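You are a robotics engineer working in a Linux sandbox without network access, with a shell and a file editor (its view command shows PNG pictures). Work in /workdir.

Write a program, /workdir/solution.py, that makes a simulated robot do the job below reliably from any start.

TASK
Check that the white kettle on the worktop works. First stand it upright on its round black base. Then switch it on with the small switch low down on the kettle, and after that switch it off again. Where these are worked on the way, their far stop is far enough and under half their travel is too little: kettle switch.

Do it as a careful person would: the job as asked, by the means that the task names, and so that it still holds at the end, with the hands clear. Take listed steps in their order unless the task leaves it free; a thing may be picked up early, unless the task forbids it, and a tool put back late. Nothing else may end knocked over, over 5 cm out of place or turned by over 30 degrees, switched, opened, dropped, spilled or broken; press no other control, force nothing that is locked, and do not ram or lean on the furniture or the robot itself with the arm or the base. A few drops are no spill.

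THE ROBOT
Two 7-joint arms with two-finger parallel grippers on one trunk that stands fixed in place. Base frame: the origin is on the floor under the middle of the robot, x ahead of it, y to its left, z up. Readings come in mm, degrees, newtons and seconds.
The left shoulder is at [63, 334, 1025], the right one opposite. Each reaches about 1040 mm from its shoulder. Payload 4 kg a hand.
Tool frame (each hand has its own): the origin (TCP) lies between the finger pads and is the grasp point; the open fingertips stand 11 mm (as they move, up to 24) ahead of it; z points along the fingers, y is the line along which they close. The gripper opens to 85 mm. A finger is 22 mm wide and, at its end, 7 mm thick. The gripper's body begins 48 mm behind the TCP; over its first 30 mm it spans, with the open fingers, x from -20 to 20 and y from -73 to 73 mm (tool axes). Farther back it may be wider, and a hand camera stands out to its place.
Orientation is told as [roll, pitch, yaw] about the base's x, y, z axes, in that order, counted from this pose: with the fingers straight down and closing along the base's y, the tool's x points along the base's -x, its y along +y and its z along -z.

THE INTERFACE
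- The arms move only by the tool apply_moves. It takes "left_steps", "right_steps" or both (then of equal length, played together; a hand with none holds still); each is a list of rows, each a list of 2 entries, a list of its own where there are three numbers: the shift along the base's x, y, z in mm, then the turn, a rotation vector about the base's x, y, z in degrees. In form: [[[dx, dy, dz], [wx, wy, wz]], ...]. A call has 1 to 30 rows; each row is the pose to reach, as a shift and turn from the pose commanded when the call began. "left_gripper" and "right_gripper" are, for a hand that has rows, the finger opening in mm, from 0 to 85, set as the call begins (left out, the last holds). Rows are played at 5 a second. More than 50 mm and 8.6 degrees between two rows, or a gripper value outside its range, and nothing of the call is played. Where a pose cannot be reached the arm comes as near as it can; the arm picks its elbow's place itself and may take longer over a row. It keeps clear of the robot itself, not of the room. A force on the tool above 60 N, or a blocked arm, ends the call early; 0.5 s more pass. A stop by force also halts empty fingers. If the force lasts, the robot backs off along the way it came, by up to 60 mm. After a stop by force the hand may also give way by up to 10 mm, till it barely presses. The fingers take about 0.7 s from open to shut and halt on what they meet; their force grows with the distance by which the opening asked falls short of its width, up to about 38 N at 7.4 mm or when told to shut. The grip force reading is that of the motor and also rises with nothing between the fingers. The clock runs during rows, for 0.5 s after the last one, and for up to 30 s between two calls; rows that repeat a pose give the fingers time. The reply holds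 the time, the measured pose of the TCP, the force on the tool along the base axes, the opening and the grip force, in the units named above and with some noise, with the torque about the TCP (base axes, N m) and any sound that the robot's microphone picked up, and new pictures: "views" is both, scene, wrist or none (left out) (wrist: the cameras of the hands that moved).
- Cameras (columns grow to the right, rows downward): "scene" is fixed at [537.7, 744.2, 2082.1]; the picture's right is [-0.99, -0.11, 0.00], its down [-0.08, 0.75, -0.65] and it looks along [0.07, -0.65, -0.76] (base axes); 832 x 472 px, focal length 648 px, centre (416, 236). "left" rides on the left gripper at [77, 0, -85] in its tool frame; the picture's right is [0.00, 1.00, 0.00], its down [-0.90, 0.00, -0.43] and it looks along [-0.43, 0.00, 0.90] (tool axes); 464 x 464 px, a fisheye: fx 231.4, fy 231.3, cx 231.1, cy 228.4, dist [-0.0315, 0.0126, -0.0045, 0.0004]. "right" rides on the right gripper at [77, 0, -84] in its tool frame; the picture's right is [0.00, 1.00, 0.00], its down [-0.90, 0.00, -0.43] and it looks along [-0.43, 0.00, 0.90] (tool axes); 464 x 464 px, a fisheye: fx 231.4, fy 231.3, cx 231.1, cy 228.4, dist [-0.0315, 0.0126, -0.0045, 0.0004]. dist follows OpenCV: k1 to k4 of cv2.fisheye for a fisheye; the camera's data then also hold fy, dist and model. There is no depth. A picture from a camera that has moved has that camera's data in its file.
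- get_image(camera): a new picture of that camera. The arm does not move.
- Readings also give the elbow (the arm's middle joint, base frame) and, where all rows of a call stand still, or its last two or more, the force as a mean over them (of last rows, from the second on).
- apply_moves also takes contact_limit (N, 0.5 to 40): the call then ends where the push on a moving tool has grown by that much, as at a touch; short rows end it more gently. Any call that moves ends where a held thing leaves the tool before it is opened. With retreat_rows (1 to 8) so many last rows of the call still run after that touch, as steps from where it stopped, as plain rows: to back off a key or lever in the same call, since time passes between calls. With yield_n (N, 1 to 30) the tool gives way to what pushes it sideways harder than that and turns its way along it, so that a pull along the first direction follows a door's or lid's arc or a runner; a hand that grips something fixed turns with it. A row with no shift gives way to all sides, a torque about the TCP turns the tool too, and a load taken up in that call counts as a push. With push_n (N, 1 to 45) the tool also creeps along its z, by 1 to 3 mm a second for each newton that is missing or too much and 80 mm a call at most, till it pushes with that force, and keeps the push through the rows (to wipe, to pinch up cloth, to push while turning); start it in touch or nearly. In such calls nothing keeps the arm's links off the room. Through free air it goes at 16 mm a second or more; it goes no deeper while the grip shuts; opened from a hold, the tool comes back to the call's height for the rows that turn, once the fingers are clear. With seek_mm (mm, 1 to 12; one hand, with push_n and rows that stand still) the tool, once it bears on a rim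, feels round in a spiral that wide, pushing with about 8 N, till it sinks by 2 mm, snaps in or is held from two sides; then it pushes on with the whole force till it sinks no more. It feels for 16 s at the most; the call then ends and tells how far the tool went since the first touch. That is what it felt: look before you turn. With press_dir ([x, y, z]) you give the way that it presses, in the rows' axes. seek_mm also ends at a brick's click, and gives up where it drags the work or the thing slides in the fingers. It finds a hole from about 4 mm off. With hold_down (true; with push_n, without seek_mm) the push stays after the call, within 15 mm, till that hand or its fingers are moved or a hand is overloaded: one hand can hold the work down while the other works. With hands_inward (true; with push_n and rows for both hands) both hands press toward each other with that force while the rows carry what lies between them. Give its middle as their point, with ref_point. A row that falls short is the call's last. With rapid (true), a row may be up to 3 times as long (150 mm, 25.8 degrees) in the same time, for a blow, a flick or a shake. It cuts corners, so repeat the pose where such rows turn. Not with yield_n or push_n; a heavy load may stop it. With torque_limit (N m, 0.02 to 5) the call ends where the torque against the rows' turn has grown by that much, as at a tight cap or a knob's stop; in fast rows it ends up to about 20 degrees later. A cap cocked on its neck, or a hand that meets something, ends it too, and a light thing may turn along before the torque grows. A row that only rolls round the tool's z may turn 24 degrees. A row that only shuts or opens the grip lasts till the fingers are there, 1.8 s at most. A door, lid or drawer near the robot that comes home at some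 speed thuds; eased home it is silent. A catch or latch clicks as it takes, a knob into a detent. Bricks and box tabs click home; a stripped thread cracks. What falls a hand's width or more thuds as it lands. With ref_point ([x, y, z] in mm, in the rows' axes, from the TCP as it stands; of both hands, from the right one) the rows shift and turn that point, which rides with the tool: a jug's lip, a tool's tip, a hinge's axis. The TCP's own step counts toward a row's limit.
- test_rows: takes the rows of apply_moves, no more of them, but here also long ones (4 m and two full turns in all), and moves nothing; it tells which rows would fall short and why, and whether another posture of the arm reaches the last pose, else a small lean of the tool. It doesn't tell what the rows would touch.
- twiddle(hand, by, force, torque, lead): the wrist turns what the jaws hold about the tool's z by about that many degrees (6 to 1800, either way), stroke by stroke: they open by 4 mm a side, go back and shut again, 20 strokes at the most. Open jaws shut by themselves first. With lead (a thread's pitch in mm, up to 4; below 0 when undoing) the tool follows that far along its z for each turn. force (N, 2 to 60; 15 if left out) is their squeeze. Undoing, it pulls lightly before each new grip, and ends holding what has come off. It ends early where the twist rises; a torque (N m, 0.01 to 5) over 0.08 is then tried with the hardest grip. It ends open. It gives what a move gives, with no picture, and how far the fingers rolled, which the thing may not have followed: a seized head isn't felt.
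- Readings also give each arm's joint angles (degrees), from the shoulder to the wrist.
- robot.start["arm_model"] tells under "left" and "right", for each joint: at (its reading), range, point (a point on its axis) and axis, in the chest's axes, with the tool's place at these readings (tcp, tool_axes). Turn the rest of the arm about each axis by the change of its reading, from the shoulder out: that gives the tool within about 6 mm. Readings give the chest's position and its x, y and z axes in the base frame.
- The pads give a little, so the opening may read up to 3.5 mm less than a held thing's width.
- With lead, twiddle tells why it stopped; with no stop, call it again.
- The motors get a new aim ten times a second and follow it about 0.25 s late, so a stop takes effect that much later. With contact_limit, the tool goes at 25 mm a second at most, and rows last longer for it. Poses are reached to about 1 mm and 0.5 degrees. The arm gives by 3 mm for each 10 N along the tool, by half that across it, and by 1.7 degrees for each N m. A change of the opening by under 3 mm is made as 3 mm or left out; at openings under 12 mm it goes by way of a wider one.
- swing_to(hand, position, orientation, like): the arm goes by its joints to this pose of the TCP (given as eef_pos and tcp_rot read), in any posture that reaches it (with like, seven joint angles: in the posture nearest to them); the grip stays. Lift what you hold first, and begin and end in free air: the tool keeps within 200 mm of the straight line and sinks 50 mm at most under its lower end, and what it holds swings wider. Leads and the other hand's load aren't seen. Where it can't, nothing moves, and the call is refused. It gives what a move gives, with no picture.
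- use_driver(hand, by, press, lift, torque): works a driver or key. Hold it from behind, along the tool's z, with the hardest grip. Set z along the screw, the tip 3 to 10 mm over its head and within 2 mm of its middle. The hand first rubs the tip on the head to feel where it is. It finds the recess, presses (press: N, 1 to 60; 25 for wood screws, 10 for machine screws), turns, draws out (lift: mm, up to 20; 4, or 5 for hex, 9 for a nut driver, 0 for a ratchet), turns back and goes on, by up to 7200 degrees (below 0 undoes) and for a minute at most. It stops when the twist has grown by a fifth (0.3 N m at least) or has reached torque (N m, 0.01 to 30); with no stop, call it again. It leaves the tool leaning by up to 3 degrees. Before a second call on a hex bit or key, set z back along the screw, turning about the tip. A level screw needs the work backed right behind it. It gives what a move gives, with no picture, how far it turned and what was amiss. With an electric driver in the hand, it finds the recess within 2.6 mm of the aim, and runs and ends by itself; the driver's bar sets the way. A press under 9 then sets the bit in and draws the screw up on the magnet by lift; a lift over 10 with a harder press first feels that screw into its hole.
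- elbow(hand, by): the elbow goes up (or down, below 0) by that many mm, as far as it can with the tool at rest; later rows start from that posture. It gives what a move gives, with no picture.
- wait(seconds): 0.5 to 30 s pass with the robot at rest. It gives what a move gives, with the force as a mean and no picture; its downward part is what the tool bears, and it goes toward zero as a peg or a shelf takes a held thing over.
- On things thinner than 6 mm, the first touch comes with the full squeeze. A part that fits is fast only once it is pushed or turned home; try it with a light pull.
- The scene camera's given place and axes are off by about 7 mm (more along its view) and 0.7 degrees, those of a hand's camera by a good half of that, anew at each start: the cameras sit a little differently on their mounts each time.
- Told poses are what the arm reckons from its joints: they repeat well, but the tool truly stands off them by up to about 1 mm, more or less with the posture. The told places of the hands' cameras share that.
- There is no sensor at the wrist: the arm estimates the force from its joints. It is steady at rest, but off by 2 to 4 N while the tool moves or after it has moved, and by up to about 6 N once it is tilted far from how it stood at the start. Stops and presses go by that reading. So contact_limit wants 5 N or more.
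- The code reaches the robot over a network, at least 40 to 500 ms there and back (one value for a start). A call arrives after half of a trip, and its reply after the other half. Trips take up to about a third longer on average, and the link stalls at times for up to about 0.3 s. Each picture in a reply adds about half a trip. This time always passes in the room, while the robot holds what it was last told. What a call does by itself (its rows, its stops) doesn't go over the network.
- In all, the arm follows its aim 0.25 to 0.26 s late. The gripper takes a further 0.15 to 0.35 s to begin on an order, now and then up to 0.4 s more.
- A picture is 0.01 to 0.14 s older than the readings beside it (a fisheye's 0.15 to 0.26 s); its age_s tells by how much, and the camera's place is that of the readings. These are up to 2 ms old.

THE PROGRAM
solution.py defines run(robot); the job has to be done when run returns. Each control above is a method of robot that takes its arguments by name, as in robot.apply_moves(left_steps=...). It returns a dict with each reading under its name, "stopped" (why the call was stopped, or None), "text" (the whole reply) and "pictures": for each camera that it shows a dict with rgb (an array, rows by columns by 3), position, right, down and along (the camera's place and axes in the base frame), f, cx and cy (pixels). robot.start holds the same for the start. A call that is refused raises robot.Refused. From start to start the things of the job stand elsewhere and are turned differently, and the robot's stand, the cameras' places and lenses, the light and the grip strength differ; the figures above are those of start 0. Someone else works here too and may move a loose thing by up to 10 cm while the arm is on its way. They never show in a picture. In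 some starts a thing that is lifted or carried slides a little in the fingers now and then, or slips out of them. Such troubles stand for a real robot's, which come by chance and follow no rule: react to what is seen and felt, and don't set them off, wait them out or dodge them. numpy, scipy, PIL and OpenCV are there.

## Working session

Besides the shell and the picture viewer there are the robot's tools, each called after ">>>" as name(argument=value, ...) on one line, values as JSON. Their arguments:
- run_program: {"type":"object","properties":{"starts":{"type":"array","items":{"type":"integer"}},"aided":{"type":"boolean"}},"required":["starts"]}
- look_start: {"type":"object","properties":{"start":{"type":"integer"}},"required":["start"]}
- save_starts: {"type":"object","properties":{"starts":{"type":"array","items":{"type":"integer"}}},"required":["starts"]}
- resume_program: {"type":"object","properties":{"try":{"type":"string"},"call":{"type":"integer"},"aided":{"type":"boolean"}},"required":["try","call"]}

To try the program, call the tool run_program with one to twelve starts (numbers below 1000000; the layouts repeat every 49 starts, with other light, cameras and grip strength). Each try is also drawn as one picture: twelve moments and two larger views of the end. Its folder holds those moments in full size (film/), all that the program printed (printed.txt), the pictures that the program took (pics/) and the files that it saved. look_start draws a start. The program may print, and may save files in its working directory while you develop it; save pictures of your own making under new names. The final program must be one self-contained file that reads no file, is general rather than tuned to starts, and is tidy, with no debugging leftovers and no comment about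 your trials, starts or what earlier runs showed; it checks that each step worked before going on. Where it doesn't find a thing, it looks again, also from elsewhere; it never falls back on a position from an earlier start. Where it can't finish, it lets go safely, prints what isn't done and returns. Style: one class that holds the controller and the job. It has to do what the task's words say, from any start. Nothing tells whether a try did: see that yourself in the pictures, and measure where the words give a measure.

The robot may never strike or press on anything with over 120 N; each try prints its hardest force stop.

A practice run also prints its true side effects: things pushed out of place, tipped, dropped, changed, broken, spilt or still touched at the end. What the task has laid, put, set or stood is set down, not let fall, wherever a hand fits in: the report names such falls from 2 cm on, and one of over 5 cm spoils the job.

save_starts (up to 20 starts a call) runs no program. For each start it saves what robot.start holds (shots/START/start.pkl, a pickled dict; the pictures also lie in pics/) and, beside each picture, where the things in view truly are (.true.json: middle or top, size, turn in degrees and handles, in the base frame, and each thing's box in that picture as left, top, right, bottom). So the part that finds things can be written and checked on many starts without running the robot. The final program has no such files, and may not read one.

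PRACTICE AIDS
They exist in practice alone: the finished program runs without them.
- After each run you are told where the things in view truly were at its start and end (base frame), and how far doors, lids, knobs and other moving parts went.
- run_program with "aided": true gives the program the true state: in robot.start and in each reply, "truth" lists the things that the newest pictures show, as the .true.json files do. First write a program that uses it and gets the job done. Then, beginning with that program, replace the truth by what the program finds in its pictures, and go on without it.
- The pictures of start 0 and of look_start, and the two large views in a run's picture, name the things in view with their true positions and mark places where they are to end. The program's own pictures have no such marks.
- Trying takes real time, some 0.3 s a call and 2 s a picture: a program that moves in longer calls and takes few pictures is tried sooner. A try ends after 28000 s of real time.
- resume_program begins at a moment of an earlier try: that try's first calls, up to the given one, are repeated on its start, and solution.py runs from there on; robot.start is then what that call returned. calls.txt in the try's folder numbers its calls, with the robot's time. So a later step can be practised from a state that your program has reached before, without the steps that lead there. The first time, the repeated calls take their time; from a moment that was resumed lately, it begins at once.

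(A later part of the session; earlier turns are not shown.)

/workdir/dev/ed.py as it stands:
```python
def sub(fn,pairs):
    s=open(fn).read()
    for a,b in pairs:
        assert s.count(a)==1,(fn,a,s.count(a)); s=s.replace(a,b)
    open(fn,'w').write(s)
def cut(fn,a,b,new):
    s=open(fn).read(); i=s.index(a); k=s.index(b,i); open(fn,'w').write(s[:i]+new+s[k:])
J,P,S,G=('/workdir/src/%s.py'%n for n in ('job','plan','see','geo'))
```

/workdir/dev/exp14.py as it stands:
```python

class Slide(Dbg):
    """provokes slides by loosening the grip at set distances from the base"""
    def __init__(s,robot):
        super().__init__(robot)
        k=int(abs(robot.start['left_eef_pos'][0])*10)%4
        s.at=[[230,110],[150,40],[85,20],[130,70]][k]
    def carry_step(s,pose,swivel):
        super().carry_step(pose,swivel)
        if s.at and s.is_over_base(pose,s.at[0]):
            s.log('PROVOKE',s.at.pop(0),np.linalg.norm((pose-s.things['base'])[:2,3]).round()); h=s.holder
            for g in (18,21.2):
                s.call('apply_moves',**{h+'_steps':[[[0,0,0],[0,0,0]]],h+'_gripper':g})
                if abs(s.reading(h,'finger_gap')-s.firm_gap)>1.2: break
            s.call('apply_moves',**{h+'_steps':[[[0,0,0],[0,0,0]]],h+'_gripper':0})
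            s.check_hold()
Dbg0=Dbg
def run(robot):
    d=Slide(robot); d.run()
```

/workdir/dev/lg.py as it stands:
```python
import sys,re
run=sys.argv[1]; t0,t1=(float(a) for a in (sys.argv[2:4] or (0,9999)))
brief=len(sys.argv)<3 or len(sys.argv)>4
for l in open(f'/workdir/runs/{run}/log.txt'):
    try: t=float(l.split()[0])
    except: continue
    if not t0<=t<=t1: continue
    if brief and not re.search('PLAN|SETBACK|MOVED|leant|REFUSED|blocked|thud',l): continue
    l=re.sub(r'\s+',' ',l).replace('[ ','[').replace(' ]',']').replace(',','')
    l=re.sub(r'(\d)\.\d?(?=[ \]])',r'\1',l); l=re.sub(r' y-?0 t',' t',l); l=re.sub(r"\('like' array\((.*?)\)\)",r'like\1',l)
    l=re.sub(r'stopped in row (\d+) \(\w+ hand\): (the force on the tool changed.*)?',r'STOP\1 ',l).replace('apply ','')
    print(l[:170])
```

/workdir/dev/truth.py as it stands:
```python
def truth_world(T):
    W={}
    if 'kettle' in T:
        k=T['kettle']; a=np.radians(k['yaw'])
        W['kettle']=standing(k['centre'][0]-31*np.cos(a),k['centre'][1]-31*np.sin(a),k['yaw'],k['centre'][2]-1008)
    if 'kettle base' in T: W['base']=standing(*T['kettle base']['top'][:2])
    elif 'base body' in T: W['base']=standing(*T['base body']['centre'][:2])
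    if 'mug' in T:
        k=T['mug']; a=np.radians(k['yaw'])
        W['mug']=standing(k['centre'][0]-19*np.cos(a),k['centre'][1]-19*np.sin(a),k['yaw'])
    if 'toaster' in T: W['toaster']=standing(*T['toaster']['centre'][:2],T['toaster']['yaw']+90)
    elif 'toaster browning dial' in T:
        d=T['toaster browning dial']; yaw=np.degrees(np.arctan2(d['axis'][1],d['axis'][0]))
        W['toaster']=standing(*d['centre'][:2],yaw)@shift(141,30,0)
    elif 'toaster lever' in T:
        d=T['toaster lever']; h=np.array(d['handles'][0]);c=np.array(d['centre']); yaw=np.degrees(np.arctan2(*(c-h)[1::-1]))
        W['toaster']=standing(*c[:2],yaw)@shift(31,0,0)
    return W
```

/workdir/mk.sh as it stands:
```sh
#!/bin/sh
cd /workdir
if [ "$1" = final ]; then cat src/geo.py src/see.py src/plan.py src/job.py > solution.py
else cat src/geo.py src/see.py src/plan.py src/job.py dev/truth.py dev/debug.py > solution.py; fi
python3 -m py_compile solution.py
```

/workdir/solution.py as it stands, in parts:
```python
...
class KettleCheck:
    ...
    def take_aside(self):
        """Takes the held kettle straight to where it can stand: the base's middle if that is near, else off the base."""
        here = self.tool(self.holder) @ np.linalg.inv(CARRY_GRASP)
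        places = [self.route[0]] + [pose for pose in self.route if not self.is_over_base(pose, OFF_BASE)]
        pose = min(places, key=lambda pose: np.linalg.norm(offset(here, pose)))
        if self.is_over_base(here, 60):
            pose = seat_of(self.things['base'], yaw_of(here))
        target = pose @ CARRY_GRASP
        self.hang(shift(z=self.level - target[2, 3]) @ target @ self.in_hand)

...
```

>>> run_program(starts=[169,989,24,166], aided=true)

```text
start 169: the program ran to its end; ended at 170 s after 106 calls; force stops 0; side effects: none; picture: runs/037_start169/film.png
truly, at the start (base frame, mm): kettle middle [675.0, -12.0, 1008.0], turned 172.0 degrees; kettle base top [928.0, 211.0, 927.0], turned -97.0 degrees; kettle switch middle [665.0, 87.0, 932.0], turned to -0.0 degrees (shut 0.0, open 14.0); mug middle [623.0, 252.0, 957.0], turned 166.0 degrees; kettle lid middle [703.0, -16.0, 1109.0], turned to -0.0 degrees (shut 0.0, open 82.0)
truly, at the end (base frame, mm): kettle middle [896.0, 211.0, 1024.0], turned -178.0 degrees; kettle switch middle [869.0, 306.0, 948.0], turned to 0.0 degrees (shut 0.0, open 14.0); kettle lid middle [924.0, 211.0, 1125.0], turned to -0.0 degrees (shut 0.0, open 82.0); mug middle [623.0, 252.0, 957.0], turned 166.0 degrees; kettle base middle [928.0, 211.0, 921.0], turned -7.0 degrees
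truly, parts that move: kettle switch turns from 0 (shut) to 14 (open) degrees: -0 at the start, -0 to 14 on the way, 0 at the end; kettle lid turns from 0 (shut) to 82 (open) degrees: -0 at the start, -0 to -0 on the way, -0 at the end; toaster lever slides from 0 (shut) to 76 (open) mm: -0 at the start, -0 to -0 on the way, -0 at the end; toaster browning dial turns from 0 (shut) to 250 (open) degrees: 100 at the start, 100 to 100 on the way, 100 at the end; top pantry unit drawer slides from 0 (shut) to 475 (open) mm: 0 at the start, 0 to 0 on the way, 0 at the end; toaster cancel button slides from 0 (shut) to 2 (open) mm: -0 at the start, -0 to -0 on the way, -0 at the end; tap lever turns from 0 (shut) to 40 (open) degrees: -0 at the start, -0 to -0 on the way, -0 at the end
The kettle stands on its base and has been switched on and off.

start 989: the program ran to its end; ended at 178 s after 107 calls; force stops 0; side effects: none; picture: runs/037_start989/film.png
truly, at the start (base frame, mm): kettle middle [622.0, -32.0, 1008.0], turned 177.0 degrees; kettle base top [894.0, 185.0, 927.0], turned -78.0 degrees; kettle switch middle [604.0, 66.0, 932.0], turned to -0.0 degrees (shut 0.0, open 14.0); kettle lid middle [650.0, -34.0, 1109.0], turned to -0.0 degrees (shut 0.0, open 82.0); mug middle [642.0, 253.0, 957.0], turned 164.0 degrees
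truly, at the end (base frame, mm): kettle middle [861.0, 180.0, 1024.0], turned -174.0 degrees; kettle switch middle [827.0, 273.0, 948.0], turned to 0.0 degrees (shut 0.0, open 14.0); kettle lid middle [889.0, 182.0, 1125.0], turned to -0.0 degrees (shut 0.0, open 82.0); mug middle [642.0, 253.0, 957.0], turned 164.0 degrees; kettle base middle [894.0, 185.0, 921.0], turned 12.0 degrees
truly, parts that move: kettle switch turns from 0 (shut) to 14 (open) degrees: -0 at the start, -0 to 14 on the way, 0 at the end; kettle lid turns from 0 (shut) to 82 (open) degrees: -0 at the start, -0 to -0 on the way, -0 at the end; toaster browning dial turns from 0 (shut) to 250 (open) degrees: 100 at the start, 100 to 100 on the way, 100 at the end; top pantry unit drawer slides from 0 (shut) to 475 (open) mm: 0 at the start, 0 to 0 on the way, 0 at the end; toaster lever slides from 0 (shut) to 76 (open) mm: -0 at the start, -0 to -0 on the way, -0 at the end; toaster cancel button slides from 0 (shut) to 2 (open) mm: -0 at the start, -0 to -0 on the way, -0 at the end; second pantry unit drawer slides from 0 (shut) to 475 (open) mm: 0 at the start, 0 to 0 on the way, 0 at the end
The kettle stands on its base and has been switched on and off.

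start 24: the program ran to its end; ended at 158 s after 106 calls; force stops 0; side effects: none; picture: runs/037_start24/film.png
truly, at the start (base frame, mm): kettle middle [720.0, -63.0, 1008.0], turned 171.0 degrees; kettle base top [887.0, 201.0, 927.0], turned 39.0 degrees; kettle switch middle [712.0, 36.0, 932.0], turned to -0.0 degrees (shut 0.0, open 14.0); kettle lid middle [748.0, -68.0, 1109.0], turned to -0.0 degrees (shut 0.0, open 82.0); mug middle [616.0, 211.0, 957.0], turned 163.0 degrees
truly, at the end (base frame, mm): kettle middle [857.0, 194.0, 1024.0], turned -169.0 degrees; kettle switch middle [816.0, 284.0, 948.0], turned to 0.0 degrees (shut 0.0, open 14.0); kettle lid middle [885.0, 199.0, 1125.0], turned to -0.0 degrees (shut 0.0, open 82.0); mug middle [616.0, 211.0, 957.0], turned 163.0 degrees; kettle base middle [887.0, 201.0, 921.0], turned 129.0 degrees; toaster browning dial middle [737.0, -303.0, 948.0], turned to 100.0 degrees (shut 0.0, open 250.0)
truly, parts that move: kettle switch turns from 0 (shut) to 14 (open) degrees: -0 at the start, -0 to 14 on the way, 0 at the end; kettle lid turns from 0 (shut) to 82 (open) degrees: -0 at the start, -0 to -0 on the way, -0 at the end; toaster browning dial turns from 0 (shut) to 250 (open) degrees: 100 at the start, 100 to 100 on the way, 100 at the end; toaster lever slides from 0 (shut) to 76 (open) mm: -0 at the start, -0 to -0 on the way, -0 at the end; top pantry unit drawer slides from 0 (shut) to 475 (open) mm: 0 at the start, 0 to 0 on the way, 0 at the end; toaster cancel button slides from 0 (shut) to 2 (open) mm: -0 at the start, -0 to -0 on the way, -0 at the end; second pantry unit drawer slides from 0 (shut) to 475 (open) mm: 0 at the start, 0 to 0 on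 the way, 0 at the end; tap lever turns from 0 (shut) to 40 (open) degrees: -0 at the start, -0 to -0 on the way, -0 at the end
The kettle stands on its base and has been switched on and off.

start 166: the program ran to its end; ended at 158 s after 104 calls; force stops 0; side effects: none; picture: runs/037_start166/film.png
truly, at the start (base frame, mm): kettle middle [735.0, 97.0, 1008.0], turned 144.0 degrees; kettle base top [804.0, 244.0, 927.0], turned -47.0 degrees; kettle switch middle [773.0, 189.0, 932.0], turned to -0.0 degrees (shut 0.0, open 14.0); mug middle [550.0, 300.0, 957.0], turned 167.0 degrees; toaster browning dial middle [703.0, -205.0, 948.0], turned to 100.0 degrees (shut 0.0, open 250.0); kettle lid middle [758.0, 80.0, 1109.0], turned to -0.0 degrees (shut 0.0, open 82.0)
truly, at the end (base frame, mm): kettle middle [772.0, 240.0, 1026.0], turned -177.0 degrees; kettle switch middle [747.0, 339.0, 953.0], turned to 0.0 degrees (shut 0.0, open 14.0); kettle lid middle [796.0, 237.0, 1128.0], turned to -0.0 degrees (shut 0.0, open 82.0); mug middle [550.0, 300.0, 957.0], turned 167.0 degrees; kettle base middle [808.0, 245.0, 921.0], turned 43.0 degrees; toaster browning dial middle [703.0, -205.0, 948.0], turned to 100.0 degrees (shut 0.0, open 250.0); toaster lever middle [808.0, -162.0, 1036.0], slid to -0.0 (shut 0.0, open 76.0)
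truly, parts that move: kettle switch turns from 0 (shut) to 14 (open) degrees: -0 at the start, -0 to 14 on the way, 0 at the end; toaster browning dial turns from 0 (shut) to 250 (open) degrees: 100 at the start, 100 to 100 on the way, 100 at the end; kettle lid turns from 0 (shut) to 82 (open) degrees: -0 at the start, -0 to -0 on the way, -0 at the end; toaster lever slides from 0 (shut) to 76 (open) mm: -0 at the start, -0 to -0 on the way, -0 at the end; top pantry unit drawer slides from 0 (shut) to 475 (open) mm: 0 at the start, 0 to 0 on the way, 0 at the end; second pantry unit drawer slides from 0 (shut) to 475 (open) mm: 0 at the start, 0 to 0 on the way, 0 at the end; toaster cancel button slides from 0 (shut) to 2 (open) mm: -0 at the start, -0 to -0 on the way, -0 at the end; tap lever turns from 0 (shut) to 40 (open) degrees: -0 at the start, -0 to -0 on the way, -0 at the end
The kettle stands on its base and has been switched on and off.
```

```bash
cd /workdir && rm dev/exp14.py && cat > /tmp/e.py <<'E'
exec(open('/workdir/dev/ed.py').read())
sub(J,[("straight to where it can stand: the base's middle if that is near, else off the base.","straight to where it can stand: the base's middle if near, else off the base.")])
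E
python3 /tmp/e.py && ./mk.sh && grep -c PROVOKE solution.py; python3 -c "
import random; random.seed(5); s=[random.randrange(2000,999999) for _ in range(40)]; print(s); print([x%49 for x in s])"
```

```text
0
[655159, 269853, 779820, 377951, 835820, 725985, 990230, 884388, 777839, 685704, 969127, 557787, 32414, 883168, 490240, 815651, 991181, 263150, 682499, 56372, 946662, 166470, 120705, 391853, 493854, 912631, 260550, 401253, 572174, 108927, 603820, 263442, 15751, 768701, 229257, 429977, 295058, 192920, 962857, 911596]
[29, 10, 34, 14, 27, 1, 38, 36, 13, 47, 5, 20, 25, 41, 44, 46, 9, 20, 27, 22, 31, 17, 18, 0, 32, 6, 17, 41, 1, 0, 42, 18, 22, 38, 35, 2, 29, 7, 7, 0]
```

>>> run_program(starts=[40,168,1019,655159,269853,779820], aided=true)

```text
start 40: the program ran to its end; ended at 276 s after 157 calls; force stops 0; side effects: none; picture: runs/038_start40/film.png
truly, at the start (base frame, mm): kettle middle [547.0, -178.0, 1008.0], turned -11.0 degrees; kettle base top [827.0, -19.0, 927.0], turned 138.0 degrees; kettle switch middle [553.0, -277.0, 932.0], turned to -0.0 degrees (shut 0.0, open 14.0); kettle lid middle [520.0, -172.0, 1109.0], turned to -0.0 degrees (shut 0.0, open 82.0); mug middle [600.0, 152.0, 957.0], turned 157.0 degrees; toaster browning dial middle [666.0, -372.0, 948.0], turned to 100.0 degrees (shut 0.0, open 250.0); toaster lever middle [777.0, -347.0, 1036.0], slid to -0.0 (shut 0.0, open 76.0); toaster middle [808.0, -349.0, 1005.0], turned -93.0 degrees; kettle base middle [827.0, -19.0, 921.0], turned -132.0 degrees
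truly, at the end (base frame, mm): kettle middle [798.0, -13.0, 1024.0], turned 168.0 degrees; kettle switch middle [793.0, 87.0, 948.0], turned to 0.0 degrees (shut 0.0, open 14.0); kettle lid middle [825.0, -19.0, 1125.0], turned to -0.0 degrees (shut 0.0, open 82.0); mug middle [600.0, 152.0, 957.0], turned 157.0 degrees; toaster lever middle [777.0, -347.0, 1036.0], slid to -0.0 (shut 0.0, open 76.0); toaster browning dial middle [666.0, -372.0, 948.0], turned to 100.0 degrees (shut 0.0, open 250.0); kettle base middle [827.0, -19.0, 921.0], turned -132.0 degrees
truly, parts that move: kettle switch turns from 0 (shut) to 14 (open) degrees: -0 at the start, -0 to 14 on the way, 0 at the end; kettle lid turns from 0 (shut) to 82 (open) degrees: -0 at the start, -0 to -0 on the way, -0 at the end; toaster browning dial turns from 0 (shut) to 250 (open) degrees: 100 at the start, 100 to 100 on the way, 100 at the end; toaster lever slides from 0 (shut) to 76 (open) mm: -0 at the start, -0 to -0 on the way, -0 at the end; top pantry unit drawer slides from 0 (shut) to 475 (open) mm: 0 at the start, 0 to 0 on the way, 0 at the end; toaster cancel button slides from 0 (shut) to 2 (open) mm: -0 at the start, -0 to -0 on the way, -0 at the end
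Setback: the kettle has slid in the fingers
Setback: a thing has moved while the kettle was on its way
The kettle stands on its base and has been switched on and off.

start 168: the program ran to its end; ended at 223 s after 126 calls; force stops 0; side effects: none; picture: runs/038_start168/film.png
truly, at the start (base frame, mm): kettle middle [730.0, -139.0, 1008.0], turned 2.0 degrees; kettle base top [898.0, 51.0, 927.0], turned -49.0 degrees; kettle switch middle [757.0, -235.0, 932.0], turned to -0.0 degrees (shut 0.0, open 14.0); kettle lid middle [702.0, -139.0, 1109.0], turned to -0.0 degrees (shut 0.0, open 82.0); mug middle [657.0, 152.0, 957.0], turned 156.0 degrees
truly, at the end (base frame, mm): kettle middle [867.0, 51.0, 1027.0], turned 179.0 degrees; kettle switch middle [848.0, 150.0, 953.0], turned to 0.0 degrees (shut 0.0, open 14.0); kettle lid middle [891.0, 46.0, 1128.0], turned to -0.0 degrees (shut 0.0, open 82.0); mug middle [657.0, 152.0, 957.0], turned 156.0 degrees; kettle base middle [902.0, 51.0, 921.0], turned 40.0 degrees; toaster browning dial middle [715.0, -372.0, 948.0], turned to 100.0 degrees (shut 0.0, open 250.0); toaster lever middle [826.0, -350.0, 1036.0], slid to -0.0 (shut 0.0, open 76.0); kettle base cord middle [1003.0, 2.0, 957.0]
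truly, parts that move: kettle switch turns from 0 (shut) to 14 (open) degrees: -0 at the start, -0 to 14 on the way, 0 at the end; kettle lid turns from 0 (shut) to 82 (open) degrees: -0 at the start, -0 to -0 on the way, -0 at the end; toaster cancel button slides from 0 (shut) to 2 (open) mm: -0 at the start, -0 to -0 on the way, -0 at the end; toaster browning dial turns from 0 (shut) to 250 (open) degrees: 100 at the start, 100 to 100 on the way, 100 at the end; toaster lever slides from 0 (shut) to 76 (open) mm: -0 at the start, -0 to -0 on the way, -0 at the end; top pantry unit drawer slides from 0 (shut) to 475 (open) mm: 0 at the start, 0 to 0 on the way, 0 at the end; tap spout turns from 0 (shut) to 60 (open) degrees: 0 at the start, 0 to 0 on the way, 0 at the end
The kettle stands on its base and has been switched on and off.

start 1019: the program ran to its end; ended at 323 s after 169 calls; force stops 0; side effects: none; picture: runs/038_start1019/film.png
truly, at the start (base frame, mm): kettle middle [538.0, 7.0, 1008.0], turned -55.0 degrees; kettle base top [944.0, 192.0, 928.0], turned 129.0 degrees; kettle switch middle [472.0, -67.0, 932.0], turned to -0.0 degrees (shut 0.0, open 14.0); kettle lid middle [522.0, 31.0, 1109.0], turned to -0.0 degrees (shut 0.0, open 82.0); mug middle [569.0, 222.0, 957.0], turned 161.0 degrees; toaster browning dial middle [672.0, -296.0, 948.0], turned to 100.0 degrees (shut 0.0, open 250.0)
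truly, at the end (base frame, mm): kettle middle [916.0, 180.0, 1025.0], turned -154.0 degrees; kettle switch middle [853.0, 256.0, 948.0], turned to 0.0 degrees (shut 0.0, open 14.0); kettle lid middle [941.0, 192.0, 1126.0], turned to -0.0 degrees (shut 0.0, open 82.0); mug middle [569.0, 222.0, 957.0], turned 161.0 degrees; toaster browning dial middle [672.0, -296.0, 948.0], turned to 100.0 degrees (shut 0.0, open 250.0); kettle base middle [942.0, 196.0, 923.0], turned -143.0 degrees; toaster lever middle [780.0, -263.0, 1036.0], slid to -0.0 (shut 0.0, open 76.0)
truly, parts that move: kettle switch turns from 0 (shut) to 14 (open) degrees: -0 at the start, -0 to 14 on the way, 0 at the end; kettle lid turns from 0 (shut) to 82 (open) degrees: -0 at the start, -0 to -0 on the way, -0 at the end; toaster browning dial turns from 0 (shut) to 250 (open) degrees: 100 at the start, 100 to 100 on the way, 100 at the end; toaster lever slides from 0 (shut) to 76 (open) mm: -0 at the start, -0 to -0 on the way, -0 at the end; toaster cancel button slides from 0 (shut) to 2 (open) mm: -0 at the start, -0 to -0 on the way, -0 at the end; tap lever turns from 0 (shut) to 40 (open) degrees: -0 at the start, -0 to -0 on the way, -0 at the end
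The kettle stands on its base and has been switched on and off.

start 655159: the program ran to its end; ended at 235 s after 136 calls; force stops 0; side effects: none; picture: runs/038_start655159/film.png
truly, at the start (base frame, mm): kettle middle [612.0, -100.0, 1008.0], turned -114.0 degrees; kettle base top [948.0, 151.0, 927.0], turned 29.0 degrees; kettle switch middle [514.0, -83.0, 932.0], turned to -0.0 degrees (shut 0.0, open 14.0); kettle lid middle [624.0, -75.0, 1109.0], turned to -0.0 degrees (shut 0.0, open 82.0); mug middle [649.0, 227.0, 957.0], turned 160.0 degrees
truly, at the end (base frame, mm): kettle middle [917.0, 143.0, 1024.0], turned -163.0 degrees; kettle switch middle [866.0, 229.0, 948.0], turned to 0.0 degrees (shut 0.0, open 14.0); kettle lid middle [944.0, 151.0, 1125.0], turned to -0.0 degrees (shut 0.0, open 82.0); mug middle [649.0, 227.0, 957.0], turned 160.0 degrees; kettle base middle [948.0, 151.0, 921.0], turned 119.0 degrees; kettle base cord middle [979.0, 33.0, 956.0]
truly, parts that move: kettle switch turns from 0 (shut) to 14 (open) degrees: -0 at the start, -0 to 14 on the way, 0 at the end; kettle lid turns from 0 (shut) to 82 (open) degrees: -0 at the start, -0 to -0 on the way, -0 at the end; toaster browning dial turns from 0 (shut) to 250 (open) degrees: 100 at the start, 100 to 100 on the way, 100 at the end; toaster lever slides from 0 (shut) to 76 (open) mm: -0 at the start, -0 to -0 on the way, -0 at the end; toaster cancel button slides from 0 (shut) to 2 (open) mm: -0 at the start, -0 to -0 on the way, -0 at the end; top pantry unit drawer slides from 0 (shut) to 475 (open) mm: 0 at the start, 0 to 0 on the way, 0 at the end; second pantry unit drawer slides from 0 (shut) to 475 (open) mm: 0 at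 the start, 0 to 0 on the way, 0 at the end
The kettle stands on its base and has been switched on and off.

start 269853: the program ran to its end; ended at 165 s after 107 calls; force stops 0; side effects: none; picture: runs/038_start269853/film.png
truly, at the start (base frame, mm): kettle middle [577.0, 28.0, 1008.0], turned 138.0 degrees; kettle base top [890.0, 54.0, 927.0], turned 178.0 degrees; kettle switch middle [623.0, 116.0, 932.0], turned to -0.0 degrees (shut 0.0, open 14.0); mug middle [556.0, 276.0, 957.0], turned 164.0 degrees; kettle lid middle [597.0, 9.0, 1109.0], turned to -0.0 degrees (shut 0.0, open 82.0); toaster browning dial middle [681.0, -237.0, 948.0], turned to 100.0 degrees (shut 0.0, open 250.0)
truly, at the end (base frame, mm): kettle middle [859.0, 53.0, 1024.0], turned 179.0 degrees; kettle switch middle [836.0, 150.0, 948.0], turned to 0.0 degrees (shut 0.0, open 14.0); kettle lid middle [887.0, 52.0, 1125.0], turned to -0.0 degrees (shut 0.0, open 82.0); kettle base plug middle [1048.0, 58.0, 1080.0], turned -86.0 degrees; mug middle [556.0, 276.0, 957.0], turned 164.0 degrees; toaster browning dial middle [681.0, -237.0, 948.0], turned to 100.0 degrees (shut 0.0, open 250.0); kettle base middle [890.0, 54.0, 921.0], turned -92.0 degrees; toaster lever middle [788.0, -200.0, 1036.0], slid to -0.0 (shut 0.0, open 76.0)
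truly, parts that move: kettle switch turns from 0 (shut) to 14 (open) degrees: -0 at the start, -0 to 14 on the way, 0 at the end; kettle lid turns from 0 (shut) to 82 (open) degrees: -0 at the start, -0 to -0 on the way, -0 at the end; toaster browning dial turns from 0 (shut) to 250 (open) degrees: 100 at the start, 100 to 100 on the way, 100 at the end; toaster lever slides from 0 (shut) to 76 (open) mm: -0 at the start, -0 to -0 on the way, -0 at the end; toaster cancel button slides from 0 (shut) to 2 (open) mm: -0 at the start, -0 to -0 on the way, -0 at the end
The kettle stands on its base and has been switched on and off.

start 779820: the program ran to its end; ended at 320 s after 167 calls; force stops 0; side effects: none; picture: runs/038_start779820/film.png
truly, at the start (base frame, mm): kettle middle [595.0, -54.0, 1008.0], turned -142.0 degrees; kettle base top [1004.0, -44.0, 927.0], turned -137.0 degrees; kettle switch middle [517.0, 7.0, 932.0], turned to -0.0 degrees (shut 0.0, open 14.0); kettle lid middle [617.0, -37.0, 1109.0], turned to -0.0 degrees (shut 0.0, open 82.0); mug middle [655.0, 171.0, 957.0], turned 154.0 degrees
truly, at the end (base frame, mm): kettle middle [986.0, -65.0, 1024.0], turned -133.0 degrees; kettle switch middle [899.0, -17.0, 948.0], turned to 0.0 degrees (shut 0.0, open 14.0); kettle lid middle [1005.0, -45.0, 1125.0], turned to -0.0 degrees (shut 0.0, open 82.0); kettle base plug middle [1102.0, -128.0, 1080.0], turned -96.0 degrees; mug middle [655.0, 171.0, 957.0], turned 154.0 degrees; toaster browning dial middle [691.0, -356.0, 948.0], turned to 100.0 degrees (shut 0.0, open 250.0); kettle base middle [1004.0, -44.0, 921.0], turned -47.0 degrees; kettle base cord middle [1112.0, -11.0, 987.0]; toaster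 lever middle [803.0, -338.0, 1036.0], slid to -0.0 (shut 0.0, open 76.0)
truly, parts that move: kettle switch turns from 0 (shut) to 14 (open) degrees: -0 at the start, -0 to 14 on the way, 0 at the end; kettle lid turns from 0 (shut) to 82 (open) degrees: -0 at the start, -0 to -0 on the way, -0 at the end; toaster browning dial turns from 0 (shut) to 250 (open) degrees: 100 at the start, 100 to 100 on the way, 100 at the end; toaster lever slides from 0 (shut) to 76 (open) mm: -0 at the start, -0 to -0 on the way, -0 at the end; toaster cancel button slides from 0 (shut) to 2 (open) mm: -0 at the start, -0 to -0 on the way, -0 at the end; top pantry unit drawer slides from 0 (shut) to 475 (open) mm: 0 at the start, 0 to 0 on the way, 0 at the end
Setback: the kettle is not to be seen
The kettle stands on its base and has been switched on and off.
```

```bash
cd /workdir && python3 dev/sum.py 038; for s in 40 779820; do for t in $(grep SETBACK runs/038_start$s/log.txt | awk '{print int($1)}'); do echo "== $s $t"; python3 dev/lg.py 038_start$s $((t-7)) $((t+17)) | cut -c1-150; done; done
```

```text
40(40) 15 r turn 160 | 63 l carry | 104 !the kettle has slid in the fingers | 134 l carry | 184 !a thing has moved while the kettle was on its way | 219 l switch  off1 z-0 t0.2 DONE
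168(21) 15 r turn 130 | 62 l carry | 156 l switch  off3 z4 t3.5 DONE
1019(39) 12 l turn -40 | 55 r carry | 155 l carry | 253 l switch ref3 off4 z3 t0.9 DONE
269853(10) 12 r carry | 101 l switch ref1 off1 z0 t0.3 DONE
655159(29) 10 r turn -50 | 60 l carry | 172 l switch  off2 z1 t0.2 DONE
779820(34) 14 r turn 20 | 62 r carry | 161 !the kettle is not to be seen | 166 blocked | 199 r turn 40 | 242 l switch ref2 off3 z2 t0.3 DONE
== 40 104
 97 l 3 [441 -127 1069] F [0 2 -1] g 50 q [36 45 -47 129 -35 -97 34] s-31 
 99 l 3 [440 -127 1069] F [-0 1 -0] g 22 q [36 45 -47 129 -35 -97 34] s-31 
 100 l 2 [441 -128 1088] F [0 0 -16] g 22 q [33 41 -50 128 -38 -91 37] s-31 t37 
 100 LOOK8 k q0.88 [513 -171 929] y149 t1 err[-1 0 0 -0] ; b q0.89 [826 -19 910] t0 err[-0 -0 0 0] tt1 0.1s 
 102 l 3 [474 -139 1088] F [0 1 -13] g 22 q [32 43 -46 124 -33 -90 37] s-30 t37 
 104 l 3 [506 -152 1093] F [-1 0 -5] g 24 q [29 44 -46 120 -29 -85 38] s-30 t42 
 104 SETBACK RuntimeError: the kettle has slid in the fingers 
 104 l 1 [507 -151 1093] F [-0 0 -5] g 24 q [29 44 -46 120 -29 -84 38] s-30 t42 
 106 l 17 [507 -151 1080] F [-1 2 -6] g 24 q [30 45 -45 120 -29 -85 38] s-30 t39 STOP6 
 106 LOOK9 k q0.85 [578 -194 911] y149 t0 err[-0 -0 -0 -0] ; b q0.89 [827 -19 910] t0 err[0 -0 0 0] tt1 0.2s 
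 109 l 3 [507 -151 1081] F [-0 1 -0] g 50 q [30 45 -45 120 -29 -84 38] s-30 
 111 l 3 [469 -128 1080] F [0 1 -0] g 50 q [32 42 -46 127 -34 -90 36] s-30 
 111 LOOK10 k q0.90 [579 -195 910] y149 t0 err[0 -1 0 -0] ; b q0.89 [826 -20 910] t0 err[-0 -1 0 0] tt0 0.1s 
== 40 184
 178 l 2 [629 -82 1131] F [-0 1 -15] g 22 q [18 49 -58 104 -38 -87 57] s-41 t28 
 179 l 2 [646 -72 1134] F [-2 1 -14] g 22 q [16 49 -58 103 -37 -84 57] s-41 t27 
 180 l 2 [665 -57 1134] F [-0 1 -16] g 22 q [13 49 -58 103 -35 -82 57] s-41 t29 
 180 LOOK17 k q0.89 [751 -73 976] y169 t0 err[-0 0 0 -0] ; b q0.78 [828 -18 909] t0 err[1 0 -0 0] tt0 0.1s 
 182 l 2 [684 -44 1133] F [-0 1 -14] g 22 q [10 50 -57 102 -34 -79 56] s-41 t31 
 183 l 2 [703 -29 1133] F [-2 0 -15] g 22 q [7 50 -57 102 -32 -75 57] s-41 t31 
 184 l 2 [721 -18 1133] F [0 1 -14] g 22 q [5 50 -56 100 -30 -73 56] s-41 t28 
 184 LOOK18 k q0.83 [807 -34 975] y169 t0 err[0 -0 0 -0] ; b q0.83 [828 -19 909] t0 err[1 -0 -0 0] tt0 0.1s 
 184 spot mug [615 110] -60 true (array([617 145]) np.float64(157.0)) 
 184 SETBACK RuntimeError: a thing has moved while the kettle was on its way 
 187 l 2 [742 -3 1134] F [-0 1 -15] g 22 q [3 51 -56 99 -28 -69 56] s-41 t26 
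 192 l 30 [741 -2 1083] F [0 -0 -5] g 22 q [4 56 -53 101 -22 -75 52] s-42 t21 STOP22 
 192 LOOK19 k q0.88 [830 -20 927] y169 t1 err[3 -1 0 -0] ; b q0.84 [828 -19 909] t0 err[1 -0 -0 0] tt1 0.1s 
 196 l 3 [741 -2 1078] F [-1 2 -2] g 50 q [4 57 -53 101 -22 -76 51] s-42 
 198 l 3 [698 7 1077] F [-1 1 -0] g 50 q [5 54 -54 109 -23 -82 49] s-41 
 198 LOOK20 k q0.91 [828 -19 926] y169 t0 err[0 -0 0 -0] ; b q0.85 [828 -18 909] t0 err[1 0 -0 0] tt0 0.1s 
== 779820 161
 154 r 2 [845 -54 1134] F [0 1 -11] g 22 q [64 72 88 87 19 -30 -91] s-78 t37 
 154 LOOK13 k q0.84 [932 -44 975] y-173 t0 err[1 0 0 0] ; b q0.52 [1006 -43 910] t0 err[2 0 0 0] tt0 0.8s 
 158 r 2 [869 -54 1134] F [0 1 -9] g 22 q [61 72 87 82 19 -28 -91] s-77 t25 
 160 r 2 [894 -56 1134] F [0 2 -10] g 22 q [57 72 85 76 20 -26 -91] s-76 t13 
 161 r 2 [918 -54 1126] F [0 1 -8] g 22 q [54 73 83 71 20 -23 -91] s-76 t-1 
 161 LOOK14 k q0.39 [1004 -43 966] y-172 t0 err[-0 -2 36 0] ; b q0.71 [1004 -44 910] t0 err[0 -0 0 0] tt3 1.7s 
 161 SETBACK RuntimeError: the kettle is not to be seen 
 166 r 1 [921 -53 1087] F [-1 2 -6] g 22 q [54 76 82 71 12 -24 -84] s-77 t-3 STOP1 the arm was blocked; the commanded pose is now the measured one 
 168 r 13 [920 -55 1085] F [-1 0 -3] g 22 q [54 78 83 72 10 -24 -84] s-78 t-3 STOP4 
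 168 LOOK15 k q0.84 [1010 -44 927] y-173 t0 err[3 -0 1 0] ; b q0.81 [1005 -44 910] t0 err[1 -0 0 0] tt0 0.1s 
 173 r 3 [920 -54 1081] F [-0 2 3] g 49 q [54 77 82 71 12 -24 -84] s-76 
 176 r 3 [876 -58 1082] F [0 2 2] g 49 q [60 76 84 82 11 -29 -83] s-77 
 176 LOOK16 k q0.88 [1007 -43 926] y-173 t0 err[1 -0 0 -0] ; b q0.78 [1004 -43 910] t0 err[0 0 0 0] tt0 0.1s 
```

```bash
cd /workdir && ./mk.sh final && cp solution.py out/final_039.py && grep -nE "open\(|truth|pickle|^class |Dbg" solution.py; awk 'length>120' solution.py | wc -l
```

```text
1090:class KettleCheck:
0
```

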